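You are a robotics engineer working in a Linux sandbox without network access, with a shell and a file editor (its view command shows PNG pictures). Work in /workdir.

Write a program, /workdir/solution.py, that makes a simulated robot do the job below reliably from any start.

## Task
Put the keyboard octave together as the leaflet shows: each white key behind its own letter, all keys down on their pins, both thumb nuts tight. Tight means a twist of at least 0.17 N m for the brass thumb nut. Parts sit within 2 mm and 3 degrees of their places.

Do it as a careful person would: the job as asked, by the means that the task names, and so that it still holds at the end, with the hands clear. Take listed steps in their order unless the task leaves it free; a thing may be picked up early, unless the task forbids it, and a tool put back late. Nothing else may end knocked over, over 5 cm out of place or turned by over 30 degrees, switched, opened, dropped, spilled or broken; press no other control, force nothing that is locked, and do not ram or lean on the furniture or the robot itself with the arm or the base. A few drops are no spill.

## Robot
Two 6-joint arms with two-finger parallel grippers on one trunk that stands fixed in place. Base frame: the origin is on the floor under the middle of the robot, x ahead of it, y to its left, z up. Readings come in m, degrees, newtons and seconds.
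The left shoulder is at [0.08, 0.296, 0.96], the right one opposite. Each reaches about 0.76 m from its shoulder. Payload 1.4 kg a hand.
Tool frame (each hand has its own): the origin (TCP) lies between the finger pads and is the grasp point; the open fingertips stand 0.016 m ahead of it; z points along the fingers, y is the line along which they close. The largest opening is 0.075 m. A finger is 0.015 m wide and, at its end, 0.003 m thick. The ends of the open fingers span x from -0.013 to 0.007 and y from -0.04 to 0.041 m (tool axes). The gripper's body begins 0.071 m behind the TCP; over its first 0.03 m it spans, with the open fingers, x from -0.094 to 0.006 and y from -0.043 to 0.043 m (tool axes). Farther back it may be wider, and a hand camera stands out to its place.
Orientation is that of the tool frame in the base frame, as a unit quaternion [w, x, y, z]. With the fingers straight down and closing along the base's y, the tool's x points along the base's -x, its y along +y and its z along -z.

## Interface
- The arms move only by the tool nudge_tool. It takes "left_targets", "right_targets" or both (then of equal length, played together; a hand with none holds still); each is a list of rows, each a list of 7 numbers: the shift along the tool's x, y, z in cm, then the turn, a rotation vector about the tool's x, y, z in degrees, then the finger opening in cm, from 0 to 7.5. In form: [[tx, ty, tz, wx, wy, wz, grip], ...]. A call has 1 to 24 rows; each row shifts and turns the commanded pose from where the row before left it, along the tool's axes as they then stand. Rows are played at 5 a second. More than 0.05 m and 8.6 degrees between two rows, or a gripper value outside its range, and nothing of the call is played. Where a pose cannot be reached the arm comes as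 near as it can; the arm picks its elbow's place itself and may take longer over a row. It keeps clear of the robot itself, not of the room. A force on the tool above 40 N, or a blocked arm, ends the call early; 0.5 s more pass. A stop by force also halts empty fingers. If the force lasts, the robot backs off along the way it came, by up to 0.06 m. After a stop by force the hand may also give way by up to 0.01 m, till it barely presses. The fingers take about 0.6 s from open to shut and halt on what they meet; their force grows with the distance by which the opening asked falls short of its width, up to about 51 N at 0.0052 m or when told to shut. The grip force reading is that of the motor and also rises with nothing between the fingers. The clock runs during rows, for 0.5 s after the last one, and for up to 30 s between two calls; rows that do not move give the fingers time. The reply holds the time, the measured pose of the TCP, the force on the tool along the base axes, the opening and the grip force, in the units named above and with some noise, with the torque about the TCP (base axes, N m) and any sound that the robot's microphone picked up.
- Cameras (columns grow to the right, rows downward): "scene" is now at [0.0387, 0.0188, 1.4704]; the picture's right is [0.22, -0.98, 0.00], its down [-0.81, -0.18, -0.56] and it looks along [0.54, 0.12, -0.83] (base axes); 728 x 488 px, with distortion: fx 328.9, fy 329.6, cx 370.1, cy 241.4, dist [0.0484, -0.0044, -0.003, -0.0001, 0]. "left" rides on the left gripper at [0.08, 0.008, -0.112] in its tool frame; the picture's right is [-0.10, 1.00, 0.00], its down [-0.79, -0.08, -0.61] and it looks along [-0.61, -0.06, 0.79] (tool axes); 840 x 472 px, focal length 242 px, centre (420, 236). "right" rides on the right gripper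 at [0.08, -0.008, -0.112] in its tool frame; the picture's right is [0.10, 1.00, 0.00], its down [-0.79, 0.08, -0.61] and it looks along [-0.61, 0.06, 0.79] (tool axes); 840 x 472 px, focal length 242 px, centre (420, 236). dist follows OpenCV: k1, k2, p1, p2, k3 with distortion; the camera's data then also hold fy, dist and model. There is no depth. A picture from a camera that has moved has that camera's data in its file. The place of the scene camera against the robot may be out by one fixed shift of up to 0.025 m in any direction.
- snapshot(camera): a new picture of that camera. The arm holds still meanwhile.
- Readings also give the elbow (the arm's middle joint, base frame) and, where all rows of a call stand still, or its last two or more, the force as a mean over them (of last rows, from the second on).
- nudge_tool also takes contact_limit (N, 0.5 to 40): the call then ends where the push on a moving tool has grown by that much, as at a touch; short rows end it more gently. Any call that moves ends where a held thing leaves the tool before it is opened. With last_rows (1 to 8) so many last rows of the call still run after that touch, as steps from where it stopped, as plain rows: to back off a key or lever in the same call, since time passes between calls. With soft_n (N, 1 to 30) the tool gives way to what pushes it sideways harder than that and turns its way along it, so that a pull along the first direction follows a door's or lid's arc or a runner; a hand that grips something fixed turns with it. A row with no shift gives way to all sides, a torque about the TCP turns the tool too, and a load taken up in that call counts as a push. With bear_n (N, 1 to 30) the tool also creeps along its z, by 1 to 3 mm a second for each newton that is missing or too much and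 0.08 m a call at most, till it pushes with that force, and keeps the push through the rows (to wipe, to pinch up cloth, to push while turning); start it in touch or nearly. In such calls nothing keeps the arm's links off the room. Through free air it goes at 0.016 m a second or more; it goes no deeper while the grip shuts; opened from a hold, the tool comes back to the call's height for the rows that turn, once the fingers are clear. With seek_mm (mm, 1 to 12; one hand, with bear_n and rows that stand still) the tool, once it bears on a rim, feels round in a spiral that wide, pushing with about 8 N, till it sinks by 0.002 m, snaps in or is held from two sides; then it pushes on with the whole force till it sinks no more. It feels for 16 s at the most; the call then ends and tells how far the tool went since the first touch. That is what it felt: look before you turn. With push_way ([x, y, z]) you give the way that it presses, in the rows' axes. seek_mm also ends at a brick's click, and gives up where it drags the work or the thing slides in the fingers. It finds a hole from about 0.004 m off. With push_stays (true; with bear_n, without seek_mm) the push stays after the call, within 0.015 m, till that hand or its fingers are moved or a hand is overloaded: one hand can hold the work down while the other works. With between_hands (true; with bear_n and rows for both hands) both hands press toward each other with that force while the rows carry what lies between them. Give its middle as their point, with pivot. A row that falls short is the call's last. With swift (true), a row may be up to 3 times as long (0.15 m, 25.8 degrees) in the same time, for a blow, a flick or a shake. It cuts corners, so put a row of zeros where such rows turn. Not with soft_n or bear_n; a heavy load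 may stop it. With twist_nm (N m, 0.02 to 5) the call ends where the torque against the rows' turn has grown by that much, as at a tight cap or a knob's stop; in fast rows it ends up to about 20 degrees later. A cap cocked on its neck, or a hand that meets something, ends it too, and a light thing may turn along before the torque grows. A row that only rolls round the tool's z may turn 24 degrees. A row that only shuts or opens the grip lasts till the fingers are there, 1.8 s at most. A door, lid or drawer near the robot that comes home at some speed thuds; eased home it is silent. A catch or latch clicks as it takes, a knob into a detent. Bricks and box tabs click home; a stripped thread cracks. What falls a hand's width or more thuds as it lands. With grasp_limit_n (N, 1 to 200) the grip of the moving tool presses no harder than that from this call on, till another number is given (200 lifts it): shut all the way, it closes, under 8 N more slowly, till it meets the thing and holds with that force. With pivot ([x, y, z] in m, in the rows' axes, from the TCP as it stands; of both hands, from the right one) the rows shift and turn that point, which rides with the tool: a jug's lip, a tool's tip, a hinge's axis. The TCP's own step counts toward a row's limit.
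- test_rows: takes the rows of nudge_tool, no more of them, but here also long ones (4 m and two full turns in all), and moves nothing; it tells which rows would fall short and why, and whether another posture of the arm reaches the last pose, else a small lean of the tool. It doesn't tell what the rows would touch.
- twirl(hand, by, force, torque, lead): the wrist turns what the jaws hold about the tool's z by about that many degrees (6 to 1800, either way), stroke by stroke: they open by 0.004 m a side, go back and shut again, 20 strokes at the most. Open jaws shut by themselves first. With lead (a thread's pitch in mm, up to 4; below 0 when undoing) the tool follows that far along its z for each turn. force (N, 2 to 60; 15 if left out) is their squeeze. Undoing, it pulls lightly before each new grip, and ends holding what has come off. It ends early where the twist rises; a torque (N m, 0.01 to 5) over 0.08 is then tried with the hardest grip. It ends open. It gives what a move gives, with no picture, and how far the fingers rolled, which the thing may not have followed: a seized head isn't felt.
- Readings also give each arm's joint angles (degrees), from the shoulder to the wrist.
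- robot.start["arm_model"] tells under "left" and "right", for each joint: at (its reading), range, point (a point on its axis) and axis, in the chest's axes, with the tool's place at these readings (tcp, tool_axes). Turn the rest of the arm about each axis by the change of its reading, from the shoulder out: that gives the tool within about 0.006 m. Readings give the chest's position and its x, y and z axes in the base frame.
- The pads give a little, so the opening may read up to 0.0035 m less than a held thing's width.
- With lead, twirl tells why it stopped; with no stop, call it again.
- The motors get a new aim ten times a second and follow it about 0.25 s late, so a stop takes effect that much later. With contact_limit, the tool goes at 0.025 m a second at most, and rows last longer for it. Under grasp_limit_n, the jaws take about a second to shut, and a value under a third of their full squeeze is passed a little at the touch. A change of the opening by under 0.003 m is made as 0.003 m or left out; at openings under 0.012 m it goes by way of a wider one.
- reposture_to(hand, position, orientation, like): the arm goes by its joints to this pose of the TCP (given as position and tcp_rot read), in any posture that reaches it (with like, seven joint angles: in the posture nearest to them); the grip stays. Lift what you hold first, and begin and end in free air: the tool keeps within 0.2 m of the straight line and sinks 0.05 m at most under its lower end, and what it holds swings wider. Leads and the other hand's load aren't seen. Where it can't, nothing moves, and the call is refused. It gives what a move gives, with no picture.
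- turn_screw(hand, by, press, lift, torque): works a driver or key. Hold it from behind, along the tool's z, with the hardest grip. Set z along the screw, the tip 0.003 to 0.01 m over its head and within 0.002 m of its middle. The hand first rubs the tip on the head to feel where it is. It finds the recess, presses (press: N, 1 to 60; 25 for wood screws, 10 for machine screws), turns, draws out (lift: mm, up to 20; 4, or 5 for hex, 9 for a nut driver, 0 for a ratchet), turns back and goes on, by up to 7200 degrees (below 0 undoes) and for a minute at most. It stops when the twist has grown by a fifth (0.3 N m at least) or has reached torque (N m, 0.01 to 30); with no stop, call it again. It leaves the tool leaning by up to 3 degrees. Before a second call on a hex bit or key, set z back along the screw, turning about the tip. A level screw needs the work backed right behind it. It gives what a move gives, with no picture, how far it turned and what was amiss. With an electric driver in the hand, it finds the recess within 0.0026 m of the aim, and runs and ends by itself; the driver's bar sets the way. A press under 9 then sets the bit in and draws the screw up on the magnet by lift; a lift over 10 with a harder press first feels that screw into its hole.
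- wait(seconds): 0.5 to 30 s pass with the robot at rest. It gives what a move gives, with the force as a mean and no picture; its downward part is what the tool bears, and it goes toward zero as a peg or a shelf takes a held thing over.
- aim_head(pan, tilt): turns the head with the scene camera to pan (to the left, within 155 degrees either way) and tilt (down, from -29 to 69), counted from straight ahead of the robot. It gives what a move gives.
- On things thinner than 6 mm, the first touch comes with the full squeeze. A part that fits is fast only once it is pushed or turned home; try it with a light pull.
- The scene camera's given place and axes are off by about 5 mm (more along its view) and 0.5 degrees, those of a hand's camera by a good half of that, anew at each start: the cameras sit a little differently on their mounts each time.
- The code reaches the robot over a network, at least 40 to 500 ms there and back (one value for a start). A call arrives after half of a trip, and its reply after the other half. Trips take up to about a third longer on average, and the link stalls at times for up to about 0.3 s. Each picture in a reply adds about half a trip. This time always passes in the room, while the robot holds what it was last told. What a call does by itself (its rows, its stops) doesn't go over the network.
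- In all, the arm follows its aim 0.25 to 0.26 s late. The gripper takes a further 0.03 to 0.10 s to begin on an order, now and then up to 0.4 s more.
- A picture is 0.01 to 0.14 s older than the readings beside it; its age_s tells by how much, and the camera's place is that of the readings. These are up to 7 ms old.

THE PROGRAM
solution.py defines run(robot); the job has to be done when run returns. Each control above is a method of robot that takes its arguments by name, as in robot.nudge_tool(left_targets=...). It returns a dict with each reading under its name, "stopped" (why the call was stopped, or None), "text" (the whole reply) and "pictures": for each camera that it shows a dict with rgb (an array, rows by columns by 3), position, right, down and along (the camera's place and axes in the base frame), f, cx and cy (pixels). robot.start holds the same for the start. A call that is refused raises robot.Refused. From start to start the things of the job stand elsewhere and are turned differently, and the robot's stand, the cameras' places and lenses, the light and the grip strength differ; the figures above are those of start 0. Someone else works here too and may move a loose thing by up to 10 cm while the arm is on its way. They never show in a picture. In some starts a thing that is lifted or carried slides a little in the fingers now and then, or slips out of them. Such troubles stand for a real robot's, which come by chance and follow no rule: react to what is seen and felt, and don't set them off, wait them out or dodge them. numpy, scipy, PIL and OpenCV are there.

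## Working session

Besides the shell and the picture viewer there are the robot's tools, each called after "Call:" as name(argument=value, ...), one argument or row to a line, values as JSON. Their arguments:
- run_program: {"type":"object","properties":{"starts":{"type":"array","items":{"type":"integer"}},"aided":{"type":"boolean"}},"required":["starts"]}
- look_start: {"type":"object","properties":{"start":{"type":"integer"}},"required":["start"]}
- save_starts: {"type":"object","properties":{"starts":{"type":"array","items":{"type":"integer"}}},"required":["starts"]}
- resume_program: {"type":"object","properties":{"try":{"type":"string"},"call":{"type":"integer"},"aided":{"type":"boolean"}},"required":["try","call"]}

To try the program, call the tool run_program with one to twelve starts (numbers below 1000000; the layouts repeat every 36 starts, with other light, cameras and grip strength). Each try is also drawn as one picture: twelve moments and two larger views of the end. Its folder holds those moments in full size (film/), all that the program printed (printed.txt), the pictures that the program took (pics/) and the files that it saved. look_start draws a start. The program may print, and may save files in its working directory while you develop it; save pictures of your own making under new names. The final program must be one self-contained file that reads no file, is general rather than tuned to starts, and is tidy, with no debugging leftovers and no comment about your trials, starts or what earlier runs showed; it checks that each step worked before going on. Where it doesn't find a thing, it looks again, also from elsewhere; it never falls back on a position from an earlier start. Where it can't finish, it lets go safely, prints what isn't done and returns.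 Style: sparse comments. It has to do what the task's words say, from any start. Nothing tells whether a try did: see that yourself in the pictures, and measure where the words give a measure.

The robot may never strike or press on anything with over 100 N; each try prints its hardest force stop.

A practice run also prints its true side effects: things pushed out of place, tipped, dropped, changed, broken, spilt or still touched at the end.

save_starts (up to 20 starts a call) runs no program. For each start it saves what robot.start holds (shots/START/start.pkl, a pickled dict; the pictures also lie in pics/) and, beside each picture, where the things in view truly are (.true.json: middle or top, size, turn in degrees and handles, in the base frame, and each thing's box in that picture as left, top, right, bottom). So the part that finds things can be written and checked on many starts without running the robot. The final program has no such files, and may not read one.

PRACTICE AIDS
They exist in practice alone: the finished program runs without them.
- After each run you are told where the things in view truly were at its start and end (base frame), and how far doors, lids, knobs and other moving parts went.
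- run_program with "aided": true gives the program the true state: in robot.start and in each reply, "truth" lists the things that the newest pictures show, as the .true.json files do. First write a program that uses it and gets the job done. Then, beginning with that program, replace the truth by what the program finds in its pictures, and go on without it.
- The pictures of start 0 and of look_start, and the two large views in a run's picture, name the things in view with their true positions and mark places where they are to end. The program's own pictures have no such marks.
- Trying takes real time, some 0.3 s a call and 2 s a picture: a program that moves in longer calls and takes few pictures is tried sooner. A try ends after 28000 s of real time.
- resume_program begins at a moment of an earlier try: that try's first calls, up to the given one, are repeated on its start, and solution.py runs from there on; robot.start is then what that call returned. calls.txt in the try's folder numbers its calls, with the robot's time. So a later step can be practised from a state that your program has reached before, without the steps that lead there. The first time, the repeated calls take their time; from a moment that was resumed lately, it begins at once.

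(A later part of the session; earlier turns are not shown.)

```bash
cd /workdir && sed -n 420,820p src/j_job.py
```

```text
        """Pushes the held nut down a little. Only the stud's thread keeps it off the rail."""
        self.move(seat @ inv(self.held.local), pace=3, learn=False)
        self.sight()
        if self.spot((0, 0, 0), seat)[2] < 3.2:
            raise Trouble("the thumb nut is beside its stud")

    def insert(self, seat):
        kind = self.held.kind
        side = np.sign((inv(self.bench.frame.world) @ seat)[1, 3])
        aimed = seat @ shift(-STUD_OFFSET, STUD_OFFSET * side) if kind == "cheek" else seat
        try:
            self.thread(aimed)
            self.pin = apply(aimed, fitting(kind)[0])
            (self.try_nut if kind == "nut" else self.seat)(aimed)
        finally:
            self.pin = self.anchor = None

    def inspect(self, kind, seat, wide=False):
        """The pose of the part fitted last against its seat."""
        part, seated, others = Part(kind, seat), Part(kind, seat), self.bench.bodies()[:-1]
        part.sigma, seated.sigma = np.r_[1, 1, 4, np.radians([1, 3, 1])], 2 * PLAY
        view, hand = self.sight(wide, [Node(seat, part.shape, margin=3.0)])
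        fit([(view, [seated], others + [hand])], (2, 1.5))
        find(view, part, others, [hand], [(0, 0), (0, 0), (10, 1), (0, 0), (5, 1), (0, 0)])
        if seated.score > part.score - {"nut": 0.0, "black": 0.16}.get(kind, 0.1):
            part = seated
        lying = inv(seat) @ part.world
        if part.score < 0.5 or lying[2, 3] < -4:
            raise Absent(f"the {describe(kind)} is not on its seat")
        return lying

    def press(self, point):
        """Pushes down on a point with the shut fingers."""
        yaw = heading(self.bench.frame.world)
        ways = [(aside, tilt) for aside in (0, -20, 20, -40, 40) for tilt in range(12, 50, 6)]
        goals = np.array([finger_pose(*point, yaw + aside, tilt) for aside, tilt in ways])
        goal = goals[np.argmin(strain(self, goals, 0) + [abs(aside) / 60 + tilt / 40 for aside, tilt in ways])]
        self.travel(shift(z=30) @ goal)
        self.sight(wide=True)
        self.squeeze(0)
        self.move(shift(z=16) @ goal, pace=12)
        self.settle(shift(z=16) @ goal, TIP, (2, 1, 2, 3, 3, 3), tries=6)
        self.move(shift(z=-16) @ goal, pace=5, learn=False)
        self.move(shift(z=36) @ goal, pace=12)

    def confirm(self, kind, seat):
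        """Makes sure that the part fitted last is down, and presses it if it isn't."""
        hole, end = fitting(kind)[:2]
        self.grip, self.fix, wide = 60, self.frame_fix, self.parked
        if wide:
            self.travel(shift(z=np.random.default_rng().uniform(25, 40)) @ seat @ self.grasp.pose)
        for attempt in range(4):
            self.squeeze(60)
            heights = apply(self.inspect(kind, seat, wide), [hole, end])[:, 2]
            if heights.max() < (2.0 if kind in ON_STUDS else 1.5) + 0.5 * attempt:
                return
            spot = np.add(hole, np.subtract(end, hole) * (0.3 if heights[0] > heights[1] else 0.6))
            self.press(apply(seat, (*spot[:2], np.vstack(SHAPES[kind].corners)[:, 2].max())))
        raise Trouble(f"the {describe(kind)} stays up")

    def span(self, seat, grasp, relief):
        """The widest range of turns about a stud that the hand can make with this grasp, from its counterclockwise end."""
        turns = np.arange(110, -111, -5)
        tools = np.array([seat @ turn(z=a) @ grasp.pose for a in turns])
        free = np.minimum(self.slack(tools), self.slack(shift(z=30) @ tools)) > 6
        free &= relief.room(shift(z=8) @ tools, hand_points(self, NUT_GAP)) > 0
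        runs = np.split(turns, np.nonzero(np.diff(free))[0] + 1)[int(not free[0])::2]
        return max(runs, key=len, default=turns[:1])

    def stroke(self, place, first, last, haste, **options):
        """Turns the hand about the upright axis of a place, as fast as the joints keep to it."""
        turns = np.linspace(first, last, int(abs(last - first) / 4) + 2)
        path = np.array(self.reachable([place @ turn(z=a) @ self.grasp.pose for a in turns]))
        rows = np.r_[0, np.cumsum(np.abs(np.diff(path, axis=0) / STROKE_PACE).max(1)) / haste]
        count = int(rows[-1]) + 2
        marks = np.r_[0.4, np.arange(1.0, count), count - np.array([0.45, 0.12, 0])] / count * rows[-1]
        self.follow(np.array([np.interp(marks, rows, q) for q in path.T]).T, False, swift=True, **options)

    def twist_at(self, place):
        """The clockwise twist about the upright axis of a place, with the friction of the joints."""
        return self.moment[2] + np.cross((self.pose - place)[:3, 3] / 1000, self.force)[2]

    def wrench(self, place, last, idle):
        """Turns the held nut on in small steps, and tells how much twist it has taken beyond the idle one."""
        now, felt = heading(inv(place) @ self.pose @ inv(self.grasp.pose)), [0.0, 0.0]
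        for angle in np.arange(now - 2.5, max(last, now - 45), -2.5):
            q, onward = self.reachable([place @ turn(z=a) @ self.grasp.pose for a in (angle, angle - 1)])
            self.play([self.lead(q, np.sign(onward - q))] * 4)
            felt = sorted(felt + [(self.twist_at(place) - idle) * self.grips()])
            if felt[-2] > TWIST:
                break
        self.relax()
        return felt[-2]

    def spin(self, place, first, last, haste, idle):
        """One stroke with the held nut. It is False if the twist has cut it short."""
        try:
            self.stroke(place, first, last, haste, twist_nm=0.25)
        except Stopped:
            return False
        idle.append(self.twist_at(place))
        return True

    def tighten(self, seat, grasp, first, last):
        """Turns a nut down stroke by stroke, till it lies on the rail and has taken the twist in two grips running."""
        self.grasp, self.grip, self.fix, idle = grasp, NUT_GAP, self.frame_fix, [0.1]
        self.travel(seat @ shift(z=28) @ turn(z=first) @ grasp.pose)
        height = self.inspect("nut", seat, True)[2, 3]
        self.move(seat @ shift(z=height + 2) @ turn(z=first) @ grasp.pose, pace=10)
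        astray, firm = False, 0
        for count in range(int(10 * 360 / (first - last))):
            if count % 4 == 0 or astray or firm:
                height = self.inspect("nut", seat)[2, 3]
            place = seat @ shift(z=max(height - 0.5, 1.5))
            self.settle(place @ turn(z=first) @ grasp.pose, TIP, (1.8, 1.8, 1.5, 2, 2, 6), tries=3 + 3 * firm)
            self.squeeze(0)
            if not self.grips():
                raise Mislaid("the thumb nut is not between the fingers")
            pushed = shift(z=-np.clip(2 * (height - 3.5), 0, 5)) @ place
            if firm or not self.spin(pushed, first, last, 1.0 if count and height > 1.2 else 0.75, idle):
                firm = firm + 1 if self.wrench(place, last, np.median(idle)) > 0.75 * TWIST else 0
            reached = inv(place) @ self.pose @ inv(grasp.pose)
            self.squeeze(NUT_GAP)
            if firm > 1 and height < 0.2 + 0.4 * firm:
                return self.rise(36)
            if firm > 4:
                raise Trouble("the thumb nut jams before it is down")
            astray = np.linalg.norm(reached[:2, 3]) > 2.5
            height = max(height - (first - heading(reached)) / 360 * THREAD, 0)
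            self.stroke(place @ shift(z=1.5), heading(reached), first, 1.4)
        raise Trouble("the thumb nut doesn't get tight")

    def pull_frame(self, goal):
        """Slides the bare frame to a pose, holding it by two of its front pins."""
        frame, self.fix = self.bench.frame, self.frame_fix
        grasp = self.grasp = pinch(self, [frame.world, goal])[1]
        self.grip = 62
        self.travel(shift(z=45) @ frame.world @ grasp.pose)
        self.sight(wide=True)
        self.move(shift(z=14) @ frame.world @ grasp.pose, pace=10)
        self.sight()
        self.move(frame.world @ grasp.pose, pace=6)
        self.settle(frame.world @ grasp.pose, TIP, (1.5, 1.5, 0.8, 2, 2, 1.5))
        self.squeeze(0)
        if self.grips():
            self.haul(goal @ inv(frame.world) @ self.pose)
        self.squeeze(62)
        self.rise(45)


def pinch(arm, places):
    """The cost and the grasp with which an arm holds the frame best at all these places."""
    grasps = [Grasp(-48.5, FELT + 1.8, tilt, 50.6) for tilt in range(8, 50, 4)]
    return min(((strain(arm, np.array(places) @ g.pose, g.width).max() + g.cost, g) for g in grasps), key=lambda item: item[0])


def describe(kind):
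    names = {"black": "black key", "cheek": "cheek block", "rail": "stop rail", "nut": "thumb nut"}
    return names.get(base(kind), f"key {base(kind)}")


class Job:
    def __init__(self, robot):
        self.robot, self.bench, self.done, self.absences = robot, Bench(), 0, 0
        self.last, self.failed = None, []
        self.hands = [Hand(robot, name, self.bench) for name in ("left", "right")]

    def only(self, hand):
        for other in self.hands:
            if other is not hand:
                other.park()
        return hand

    def scene(self):
        picture = self.robot.snapshot(camera="scene")["pictures"]["scene"]
        return View(picture, Node(self.bench.head_fix @ camera_pose(picture)))

    def survey(self):
        """Finds the frame and the parts anew."""
        bench, (pan, tilt) = self.bench, self.robot.start["head pan, tilt"]
        self.only(None)
        bench.memory, bench.loose, before = bench.loose, [], bench.frame and bench.frame.world
        for aside in (0, 15, -15):
            if aside:
                self.robot.aim_head(pan=pan + aside, tilt=tilt)
            chart = Chart(self.scene())
            if not bench.find_frame(chart):
                continue
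            first = bench.table is None
            if first:
                bench.level(chart.view, [bench.frame])
                bench.find_table(chart)
            bench.find_parts(chart)
            if first:
                bench.level(chart.view, bench.things(bench.leaflet))
                bench.find_table(chart)
                bench.find_ground(chart)
            if not bench.missing():
                break
        if aside:
            self.robot.aim_head(pan=pan, tilt=tilt)
        if bench.table is None:
            raise Trouble("the frame is not to be seen")
        if before is not None and np.linalg.norm((bench.frame.world - before)[:3, 3]) > 4:
            for hand in self.hands:
                hand.frame_fix = EYE

    def scan(self, kinds):
        """Looks the table over with the hand cameras till parts of these kinds show."""
        for hand, bearing in [(hand, side * angle) for angle in (-25, 0, 20) for hand, side in zip(self.hands, (1, -1))]:
            self.only(hand).fix, hand.grip = EYE, 75
            hand.travel(shift(*hand.chain.points[0][:2], TABLE) @ turn(z=bearing) @ shift(430, 0, 200) @ grip_axes(0, 25))
            view, _, screen = hand.look()
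            self.bench.find_parts(Chart(view, [screen]))
            if all(kinds.count(kind) <= sum(base(part.kind) == kind for part in self.bench.loose) for kind in kinds):
                return True
        return False

    def calibrate(self, hand):
        before = self.bench.frame.world
        self.only(hand).calibrate()
        if not self.bench.find_frame(Chart(self.scene())) or np.linalg.norm((self.bench.frame.world - before)[:3, 3]) > 4:
            raise Mislaid("the frame has been moved")
        return True

    def planner(self, kind, relief, ground, parking=False):
        for hand in self.hands:
            hand.fix = EYE
        holds = [(hand, grasp) for hand in self.hands for grasp in grasps_of(kind)]
        for hand, grasp in holds:
            stages = [stage for other, tried, stage in self.failed if hand is other and np.allclose(grasp.pose, tried)]
            grasp.cost += 1.5 * stages.count("pick")
            grasp.seating += 2.0 * stages.count("seat")
        return Planner(holds, kind, relief, ground, parking)

    def carry(self, part, leg, seat):
        """Does one leg of a part's way, to a resting place or to its seat."""
        _, hand, grasp, part.local, place = leg
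        self.failed.append([hand, grasp.pose, "pick"])
        if self.only(hand).pick(part, grasp):
            if place is None:
                self.failed[-1][2] = "seat"
                self.fit(hand, seat)
            elif place[2, 2] > 0.9:
                hand.set_down(place)
            elif base(part.kind) == "black":
                self.pass_on(hand, place, seat)
            else:
                hand.turn_over(place)
        self.failed.pop()

    def pass_on(self, giver, place, seat):
        taker = next(hand for hand in self.hands if hand is not giver)
        planner = self.planner("black", self.bench.relief(), self.bench.ground, True)
        planner.holds += [(taker, grasp) for grasp in taking_grasps()]
        upright, (costs, rests) = place @ RESTS[giver.held.kind], planner.routes(seat, 2)
        options = [(cost + strain(taker, (upright @ grasp.pose)[None], 0)[0], grasp, rest)
                   for cost, grasp, rest in zip(costs[::-1], taking_grasps()[::-1], rests[::-1])]
        cost, grasp, rest = min(options, key=lambda option: option[0])
        if not np.isfinite(cost):
            raise Trouble("there is no room to lay the black key down")
        giver.hand_over(taker, place, grasp, rest)

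    def fit(self, hand, seat):
        options = seat @ alike(hand.held.kind)
        tools = options @ hand.grasp.pose
        seat = options[np.argmin(strain(hand, tools, hand.grasp.width) + hand.stretch(tools))]
        hand.insert(seat)
        self.bench.count(self.done + 1)
        self.last = hand, inv(self.bench.frame.world) @ seat
        hand.let_go()

    def fit_next(self):
        bench = self.bench
        _, kind, seat = bench.todo[0]
        seat, legs = bench.frame.world @ seat, []
        parts = [part for part in bench.loose if base(part.kind) == kind]
        parts.sort(key=lambda part: (part.kind in TIPPED, part.middle[0]))
        planners = [self.planner(part.kind, bench.relief(part), bench.ground) for part in parts]
        for part, planner in zip(parts, planners):
            if legs and (legs[-1][1][0] < 4 or part.kind in TIPPED):
                break
            leg = planner.carry(part.world, seat)
            legs += [(part, leg)] if leg else []
        if legs:
            return self.carry(*min(legs, key=lambda item: item[1][0]), seat)
        for part, planner in zip(parts, planners):
            way = planner.drag(part.world)
            if way:
                self.only(way[0]).drag(part, *way[1:])
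                return self.survey()
        bench.doubts += [part.middle for part in parts]
        bench.loose = [part for part in bench.loose if part not in parts]
        if not self.scan([kind]):
            bench.fallen.add(kind)
            raise Mislaid(f"no {describe(kind)} is to be seen within reach")

    def finish(self):
        """Sees the part fitted last home."""
        (kind, seat), (hand, turned), frame = self.bench.fitted[-1], self.last, self.bench.frame.world
        if kind != "nut":
            return self.only(hand).confirm(kind, frame @ turned)
        relief = self.bench.relief()
        options = [(arm.span(frame @ seat, grasp, relief), arm, grasp) for arm in self.hands for grasp in grasps_of(kind) if grasp.final]
        turns, hand, grasp = max(options, key=lambda option: len(option[0]) - 8 * option[2].cost)
        if len(turns) < 8:
            raise Trouble("the thumb nut is out of reach")
        self.only(hand).tighten(frame @ seat, grasp, turns[0], turns[-1])
        self.survey()

    def advance(self):
        """Takes the next step with the part whose turn it is. It is True once that part is home."""
        if len(self.bench.fitted) == self.done:
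            return self.fit_next()
        try:
            self.finish()
        except Absent:
            self.absences += 1
            if self.absences % 2 == 0:
                self.bench.count(self.done)
            raise
        self.done, self.absences, self.failed = self.done + 1, 0, []
        return True

    def fetch_frame(self):
        """Clears a lane and draws the frame within easy reach of both arms."""
        bench, options = self.bench, []
        here = bench.frame.world
        if here[0, 3] > NEAREST + 15 and bench.missing():
            self.scan([kind for _, kind, _ in bench.todo])
        for x in np.r_[np.arange(NEAREST, here[0, 3] - 15, 6.0), here[0, 3]]:
            goal = Part("frame", shift(x - here[0, 3]) @ here)
            lane = widen(Relief.patch(np.vstack([apply(t, goal.shape.corners[0]) for t in (here, goal.world)])), 6)
            blockers = [p for p in bench.loose if x < here[0, 3] and Relief.sample(lane, p.world[None], hull_points(p.kind))[0].any()]
            if x == here[0, 3] or bench.table[footprint(goal)].all():
                options.append((((x + 10 - NEAREST) / 25) ** 2 + 2 * len(blockers), goal, lane, blockers))
        for _, goal, lane, blockers in sorted(options, key=lambda option: option[0]):
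            for part in sorted(blockers, key=lambda item: item.kind != "rail")[:1]:
                seat = next(seat for _, kind, seat in bench.todo if kind == base(part.kind))
                planner = self.planner(part.kind, bench.relief(part, [goal]), bench.ground & ~widen(lane, 6), True)
                leg = planner.carry(part.world, goal.world @ seat, bench.relief(part))
                if leg:
                    return self.carry(part, leg, goal.world @ seat)
            if not blockers:
                if goal.world[0, 3] == here[0, 3]:
                    return True
                self.only(min(self.hands, key=lambda hand: pinch(hand, [here, goal.world])[0])).pull_frame(goal.world)
                self.survey()
                return bench.frame.world[0, 3] < goal.world[0, 3] + 12

    def persist(self, step, *arguments):
        """Repeats a step till it is done, and looks round again after each trouble."""
        troubles, upset = 0, False
        for _ in range(30):
            try:
                if upset:
                    for hand in self.hands:
                        hand.withdraw()
                    self.survey()
                upset = False
                if step(*arguments):
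                    return
            except (Trouble, ValueError) as trouble:
                troubles, upset = troubles + 1, True
                if troubles > 8:
                    raise
                print(f"Looking again: {trouble}.")
        raise Trouble("a step doesn't come to an end")

    def prepare(self):
        for hand in self.hands:
            hand.resume()
        self.survey()
        for hand in self.hands:
            self.persist(self.calibrate, hand)
        self.persist(self.fetch_frame)

    def assemble(self):
        while self.done < len(seats()):
            self.persist(self.advance)
        self.only(None)

    def give_up(self):
        for hand in self.hands:
            for action in (hand.withdraw, hand.withdraw, hand.park):
                with suppress(Exception):
                    action()


def run(robot):
    job = Job(robot)
    try:
        job.prepare()
        job.assemble()
        print("The keyboard octave is together, and both thumb nuts are tight.")
    except Exception as trouble:
        job.give_up()
        print(f"Stopped because {trouble}. Not done: {', '.join(name for name, _, _ in seats()[job.done:])}.")
```

```bash
cd /workdir && cat src/g_plan.py
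```

```text
# ---------------------------------------------------------------- planning

LEAN = 30
FLANKS = [(x, side * y, z) for x in range(-94, 7, 20) for side in (1, -1)
          for y, z in ((33, -58), (43, -71), (43, -101), (36, -130), (36, -160), (36, -190))]


class Part(Node):
    def __init__(self, kind, local, parent=None):
        super().__init__(local, SHAPES[kind], parent)
        self.kind, self.merit = kind, 0.0

    @property
    def middle(self):
        return apply(self.world, middle_of(self.kind))


def alike(kind):
    """The turns that leave a part of this kind as it was."""
    return np.array(LIKENESS.get(kind, [EYE]))


def body_points(kind):
    """Points on the underside of a part."""
    low, high = (np.array([f(c, axis=0) for c in SHAPES[kind].corners]) for f in (np.min, np.max))
    return np.array([(x, y, 0.0) for a, b in zip(low, high) if a[2] < 5
                     for x in np.linspace(a[0], b[0], int((b[0] - a[0]) / 11) + 2)
                     for y in np.linspace(a[1], b[1], int((b[1] - a[1]) / 15) + 2)])


def hull_points(kind):
    """Points on all sides of a part."""
    return np.vstack([body_points(kind), np.vstack(SHAPES[kind].corners)])


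def hand_points(arm, opening, rolled=False):
    """Points on the fingers, and a little outside the gripper's body and the camera. A rolled hand shows its flanks."""
    finger = [(6, 17), (6, 9), (6, 0), (6, -12), (6, -27), (7, -45), (-7.7, 13), (-15, 5), (-23, -4), (-34, -16), (-48, -32)]
    points = [(x, side * (opening / 2 + y), z) for x, z in finger for side in (1, -1)
              for y in (0, np.interp(z, [-42, -11.5, 17], [20, 7.7, 3]))]
    wide = 47 + opening / 4
    points += FLANKS if rolled else [(x, y, -54 + min(x + 50, 0) / 4) for x in np.linspace(-98, 15, 7) for y in np.linspace(-wide, wide, 7)]
    housing = [(x + 9 * (1 if arm.name == "right" else -1), y, z) for x in (-23, -8, 8, 23) for y in (-23, 0, 23) for z in (-26, 3)]
    return np.vstack([points, apply(arm.mount, housing)])


def finger_pose(x, y, z, yaw, tilt):
    """The tool's pose that has the lowest corner of the fingers at this place."""
    return shift(x, y, z) @ grip_axes(yaw, tilt) @ shift(-6, 0, -17)


class Grasp:
    """A hold of a part: along is where the finger ends lie on it, and tip how high. Seating is its added cost at the seat."""

    def __init__(self, along, tip, tilt, width, yaw=0, aside=0.0, final=False, cost=0.0, seating=0.0):
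        self.pose = finger_pose(along, aside, tip, yaw, tilt)
        self.tip, self.tilt, self.width, self.final = tip, tilt, width, final
        self.cost, self.seating = cost + ((tilt - 20) / 30) ** 2, seating


def tipped_grasps(kind):
    """Shallow holds across a tipped part. A nut is turned over about the line along which the fingers close."""
    name, out = base(kind), []
    half = TAILS[LETTERS.index(name)] / 2 if name in LETTERS else np.vstack(SHAPES[name].corners)[:, 1].max()
    low, high = {"black": (0, 27.8), "cheek": (0, 21.4), "rail": (0, 12), "nut": (4, 14)}.get(name, (0, 16))
    places = {"black": (-60, -30), "cheek": (-60, -35, -85), "rail": (0, -35, 35), "nut": (0,)}.get(name, (-55, -30, 0))
    for cost, x in enumerate(places):
        waist = apply(RESTS[kind], [(x, y, z) for y in (-half, half) for z in (low, high)])
        (_, aside, middle), width, top = waist.mean(0), np.ptp(waist[:, 1]), waist[:, 2].max()
        for yaw, way in ((0, 1), (180, -1)):
            depth, final = (7.5, not cost) if name == "black" else (5, name != "nut")
            out += [Grasp(x - 4 * way, top - depth, tilt, width, yaw, aside, final, 0.5 * cost) for tilt in (5, 12, 20, 28)]
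            out += [Grasp(x - 4 * way, top - 8, tilt, width, yaw, aside, cost=0.5 * cost) for tilt in (36, 42, 47, 51)]
    for yaw, tilt in [(yaw, tilt) for yaw in (90, -90) for tilt in (-35, 47) if name == "nut"]:
        corner = apply(shift(0, aside, max(middle, 8.5)) @ grip_axes(yaw, tilt), (5, 0, 5))
        out.append(Grasp(corner[0], corner[2], tilt, 23.5, yaw, corner[1], True, -((tilt - 20) / 30) ** 2))
    return out


def leaning(kind):
    """How a tipped part touches down against its next resting pose. It falls the rest of the way."""
    landed = RESTS.get(righted(kind), EYE) @ inv(RESTS[kind])
    lean = (8 if base(kind) == "nut" else LEAN) * np.sign(landed[1, 2])
    return grounded(SHAPES[kind], turn(x=lean) @ landed, 7.0 * (base(kind) in LETTERS))


def grasps_of(kind):
    if kind in TIPPED:
        return tipped_grasps(kind)
    out = []
    for tilt in (5, 12, 20, 28, 36, 42, 47, 51):
        if kind in LETTERS:
            i = LETTERS.index(kind)
            tip = 10.0 if kind == "F" else 4.0
            out += [Grasp(x + tilt / 4, tip, tilt, TAILS[i], final=tilt < 45, cost=cost) for x, cost in ((-30, 0), (-46, 0.5))]
            out += [Grasp(x, 4, tilt, TAILS[i], yaw, cost=0.3) for x, yaw in ((-62, 0), (-45, 180), (-10, 180), (16, 180))]
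            out += [Grasp(-113, 4, tilt, 22.5, 0, head_y(i), cost=0.3), Grasp(-95, 4, tilt, 22.5, 180, head_y(i), cost=0.3)]
        elif kind == "black":
            out += [Grasp(x, 17.5, tilt, 10.2, final=tilt < 45, cost=cost) for x, cost in ((-22, 0), (-38, 0.5))]
            out += [Grasp(x, 17.5, tilt, 10.2, yaw, cost=0.3) for x, yaw in ((-64, 0), (-18, 180), (-45, 180))]
            out += [Grasp(x, 22.5, tilt, 10.2, yaw, cost=1.5) for x, yaw in ((-40, 0), (-62, 0), (-30, 180))]
        elif kind == "cheek":
            out += [Grasp(x + 0.45 * tilt, 14, tilt, 26.8, final=tilt < 45, cost=cost) for x, cost in ((-46, 0), (-62, 0.6))]
            out += [Grasp(x, 9, tilt, 26.8, cost=cost) for x, cost in ((-75, 0.2), (-100, 0.5), (-122, 1.0))]
        elif kind == "rail":
            out += [Grasp(x, 4, tilt, 17.8, final=tilt < 40, cost=cost) for x, cost in ((-55, 0), (-30, 0.3), (-78, 0.4), (0, 0.8))]
        else:
            out.append(Grasp(tilt / 8 - 6, 3.5, tilt, 23.5, final=tilt < 50, seating=max(tilt - 35, 0)))
    return out


def taking_grasps():
    """Holds of a black key by its tail, clear of the other hand at its front."""
    return [Grasp(x, 5, tilt, 12.5, yaw) for x, yaw in ((-3, 0), (9, 180)) for tilt in (5, 12, 20, 28)]


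class Relief:
    """How high things stand on the table, on a grid."""
    CORNER, CELL, SIZE = np.array([100.0, -760.0]), 2.0, (450, 720)

    def __init__(self, things, clutter):
        self.heights = clutter.astype(np.float32)
        for thing in things:
            self.add(thing)
        self.grow()

    @classmethod
    def cells(cls, points):
        return (points[..., :2] - cls.CORNER) / cls.CELL

    @classmethod
    def patch(cls, points):
        mask = np.zeros(cls.SIZE, np.uint8)
        return cv2.fillConvexPoly(mask, cv2.convexHull(np.round(cls.cells(points)[:, ::-1]).astype(np.int32)), 1) > 0

    def add(self, thing):
        solids = list(thing.shape.corners)
        if thing.kind == "leaflet":
            solids = [np.array([(x, y, (a + 12) * 1.73) for x in (a - 6, 240) for y in (-218, 218)]) for a in range(0, 150, 12)]
        if thing.kind == "frame":
            solids += [np.array([(x + dx, y, z) for dx in (-3, 3) for y in (-80, 80)])
                       for x, z in ((PIN_X, PIN_TOP), (1.7, GUIDE_TOP), (-46.4, GUIDE_TOP))]
            solids += [np.array([(STUD_X + dx, y + dy, STUD_TOP) for dx in (-6, 6) for dy in (-6, 6)]) for y in (STUD_Y, -STUD_Y)]
        for corners in solids:
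            corners = apply(thing.world, corners)
            self.heights = np.maximum(self.heights, self.patch(corners) * np.float32(corners[:, 2].max() - TABLE))

    def grow(self):
        self.grown = [cv2.dilate(self.heights, cv2.getStructuringElement(cv2.MORPH_ELLIPSE, (n, n))) for n in (3, 9, 17)]

    @classmethod
    def sample(cls, layer, poses, points):
        """The layer's values under these points at each pose, and the points' heights."""
        world = points.astype(np.float32) @ poses[:, :3, :3].transpose(0, 2, 1).astype(np.float32) + poses[:, None, :3, 3]
        cells = np.clip(np.round(cls.cells(world)).astype(int), 0, np.array(cls.SIZE) - 1)
        return layer[cells[..., 0], cells[..., 1]], world[..., 2] - TABLE

    def room(self, poses, points, margin=0):
        """The least height of the points above what stands under them, at each pose."""
        under, height = self.sample(self.grown[margin], poses, points)
        return (height - under).min(1)


def widen(mask, mm):
    size = 2 * int(mm / Relief.CELL) + 1
    return cv2.dilate(mask.astype(np.uint8), cv2.getStructuringElement(cv2.MORPH_ELLIPSE, (size, size))) > 0


def strain(arm, tools, opening, relief=None):
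    """What it costs to bring the tool to each pose from above. It is infinite where that can't be done."""
    slack = np.minimum(arm.slack(tools), arm.slack(shift(z=40) @ tools))
    cost = np.where(slack > 7, 10 / np.maximum(slack, 1), np.inf)
    able = np.nonzero(slack > 7)[0]
    if relief is not None and len(able):
        points = hand_points(arm, opening)
        cost[able] += np.where(relief.room(tools[able], points) > 0, relief.room(tools[able], points, 1) <= 0, np.inf)
    return cost


class Planner:
    """Finds holds and resting places that lead a part of one kind to its seat."""

    def __init__(self, holds, kind, relief, ground, parking):
        self.holds, self.kind, self.relief, self.ground, self.parking = holds, kind, relief, ground, parking

    def table(self, poses, relief):
        """Costs of each hold at each pose, and the likeness of the pose that it suits best. The seat has no relief."""
        options = poses[:, None] @ alike(self.kind)
        costs = np.full((len(self.holds),) + options.shape[:2], np.inf)
        for cost, (arm, grasp) in zip(costs, self.holds):
            if grasp.final or relief:
                tools = options.reshape(-1, 4, 4) @ grasp.pose
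                seating = 0.0 if relief else grasp.seating + arm.stretch(tools)
                cost[:] = (grasp.cost + seating + strain(arm, tools, grasp.width + 10, relief)).reshape(cost.shape)
        return costs.min(2), options[np.arange(len(poses)), costs.argmin(2)]

    def spots(self):
        """Free resting places and their costs."""
        yaws = range(0, 360 // len(alike(self.kind)) - 14, 15)
        cells = np.argwhere(self.ground[::8, ::8] & (self.relief.grown[1][::8, ::8] == 0)) * 8 * Relief.CELL + Relief.CORNER
        poses = np.concatenate([np.tile(shift(z=TABLE) @ turn(z=yaw) @ shift(*-middle_of(self.kind)), (len(cells), 1, 1))
                                for yaw in yaws])
        poses[:, :2, 3] += np.tile(cells, (len(yaws), 1))
        points = body_points(self.kind)
        poses = poses[Relief.sample(self.ground, poses, points)[0].all(1) & (self.relief.room(poses, points, 1) > -1)]
        costs = 0.7 * (self.relief.room(poses, points, 2) < -1)
        keep = np.random.default_rng(0).permutation(len(poses))[:2500 // len(alike(self.kind))]
        return poses[keep], costs[keep]

    def landings(self):
        """For each hold of a tipped part, what it costs to lay it on its next face, and the pose in which it does."""
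        kind, arms = righted(self.kind), {arm for arm, _ in self.holds}
        onward = Planner([(arm, g) for arm in arms for g in grasps_of(kind) if g.final], kind, self.relief, self.ground, False)
        poses, extra = onward.spots()
        if not len(poses):
            raise Trouble("there is no room to turn a part over")
        extra = np.repeat(extra + np.minimum(onward.table(poses, self.relief)[0].min(0), 6), len(alike(kind)))
        poses = (poses[:, None] @ alike(kind)).reshape(-1, 4, 4) @ leaning(self.kind)
        costs = np.full((len(self.holds), len(poses)), np.inf)
        for cost, (arm, grasp) in zip(costs, self.holds):
            if grasp.final:
                tools = poses @ grasp.pose
                under, height = Relief.sample(self.relief.grown[1], tools, hand_points(arm, grasp.width, True))
                free = (height > np.where(under > 0, under + 2, -5)).all(1)
                cost[free] = grasp.cost + extra[free] + strain(arm, tools[free], 0) + arm.stretch(tools[free])
        return costs.min(1), list(poses[costs.argmin(1)])

    def meetings(self):
        """The same for a black key, which is too narrow to be leant upright and goes from hand to hand in the air."""
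        arms = {arm for arm, _ in self.holds}
        upright = np.array([shift(x, y, TABLE + 125) @ turn(z=yaw) @ turn(x=lean) @ shift(*-middle_of("black"))
                            for x in range(380, 561, 45) for y in range(-200, 201, 50) for yaw in range(0, 360, 15) for lean in (-15, 0, 15)])
        taking = {arm: np.min([strain(arm, upright @ g.pose, 0) + g.cost for g in taking_grasps()], 0) for arm in arms}
        poses, extra = upright @ inv(RESTS[self.kind]), self.relief.room(upright, body_points("black"), 2) < 120
        costs = np.full((len(self.holds), len(poses)), np.inf)
        for cost, (arm, grasp) in zip(costs, self.holds):
            if grasp.final:
                tools, (taker,) = poses @ grasp.pose, arms - {arm}
                facing = tools[:, 1, 2] * np.sign(taker.chain.points[0, 1]) > 0.6
                giving = strain(arm, tools[facing], grasp.width, self.relief) + strain(arm, tools[facing] @ shift(z=-90), 0)
                cost[facing] = grasp.cost + giving + (taking[taker] + extra)[facing]
        return costs.min(1), list(poses[costs.argmin(1)])

    def routes(self, seat, stops):
        """For each hold the cost of the rest of the way, and where it sets the part down (None is the seat)."""
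        if self.kind in TIPPED:
            cost, ends = self.meetings() if base(self.kind) == "black" else self.landings()
        else:
            cost, ends = self.table(seat[None], None)[0][:, 0], [None] * len(self.holds)
        if stops:
            poses, extra = self.spots()
            table, turned = self.table(poses, self.relief)
            for _ in range(stops if len(poses) else 0):
                onward = table + (table + cost[:, None]).min(0) + extra + 4
                for i, spot in enumerate(onward.argmin(1)):
                    if onward[i, spot] < cost[i] or self.parking:
                        cost[i], ends[i] = onward[i, spot], turned[i, spot]
        return cost, ends

    def carry(self, start, seat, relief=None):
        """The first leg from start: cost, arm, grasp, the pose to take the part for and where to set it down."""
        first, turned = (t[:, 0] for t in self.table(start[None], relief or self.relief))
        best = (np.inf,)
        for stops in ((2,) if self.parking or self.kind in TIPPED else (0, 2)) if np.isfinite(first).any() else ():
            if best[0] > 7:
                cost, ends = self.routes(seat, stops)
                cost = cost + first + np.array([np.inf if self.parking and end is None else 0 for end in ends])
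                i = cost.argmin()
                best = (cost[i], *self.holds[i], turned[i], ends[i])
        return best if np.isfinite(best[0]) else None

    def drag(self, start):
        """A way to draw a part nearer with a fingertip on its top: the arm and the tool's first and last pose."""
        solids, middle = SHAPES[self.kind].corners, middle_of(self.kind)
        half = 0 if base(self.kind) == "nut" else np.ptp(np.vstack(solids)[:, 0]) / 2 - 15
        points, options = body_points(self.kind), []
        for arm in {arm for arm, _ in self.holds}:
            for x in (-68, -12) if self.kind == "black" else {middle[0] - half, middle[0] + half}:
                top = max((c for c in solids if c[:, 0].min() <= x <= c[:, 0].max()), key=lambda c: c[:, 2].max())
                spot = np.array([x, top[:, 1].mean(), top[:, 2].max()])
                first = apply(start, spot)
                radial = np.degrees(np.arctan2(*(first - arm.chain.points[0])[1::-1]))
                for way in radial + np.arange(-60, 61, 15):
                    poses = trail(start, spot, middle, -turn(z=way)[:3, 0] * 10, 15)
                    hits = np.cumsum(self.relief.room(poses, points) < -1)
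                    for n in (5, 9, 14):
                        for tilt in (30, 40, 48, 54):
                            tools = np.array([finger_pose(*apply(p, spot), radial, tilt) for p in poses[:n + 1:n // 4]]
                                             + [finger_pose(*apply(poses[n], spot), radial, tilt)])
                            cost = strain(arm, tools, 0, self.relief).max() + tilt / 30 + n / 15 + hits[n] / 2
                            if np.isfinite(cost) and Relief.sample(self.ground, poses[n:n + 1], points)[0].mean() > 0.7:
                                options.append((cost, poses[n], arm, tools[0], tools[-1]))
        if not options:
            return None
        after = self.table(np.array([option[1] for option in options]), self.relief)[0].min(0)
        return options[np.argmin(np.minimum(after, 9) + [option[0] for option in options])][2:]


def trail(start, spot, middle, step, count):
    """The poses of a part that is drawn along by one spot, and swings in behind it."""
    poses = [start]
    for _ in range(count):
        point = apply(poses[-1], spot)
        lever = (point - apply(poses[-1], middle)) * [1.6, 1.6, 0]
        swing = np.degrees(np.cross(lever, step)[2] / (lever @ lever + 400))
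        poses.append(shift(*point + step) @ turn(z=swing) @ shift(*-point) @ poses[-1])
    return np.array(poses)


def seats():
    """Name, kind and pose on the frame of each part, in the leaflet's order."""
    out = [(f"key {k}", k, shift(PIN_X, y, FELT)) for k, y in zip(LETTERS, WHITE_Y)]
    out += [(f"black key {k} sharp", "black", shift(PIN_X, y, FELT)) for k, y in zip("CDFGA", BLACK_Y)]
    sides = (("left", STUD_Y), ("right", -STUD_Y))
    out += [(f"{side} cheek block", "cheek", shift(STUD_X, y, BOARD)) for side, y in sides]
    out += [("stop rail", "rail", shift(STUD_X, 0, CHEEK_TOP) @ turn(z=90))]
    return out + [(f"{side} thumb nut", "nut", shift(STUD_X, y, RAIL_TOP)) for side, y in sides]
```

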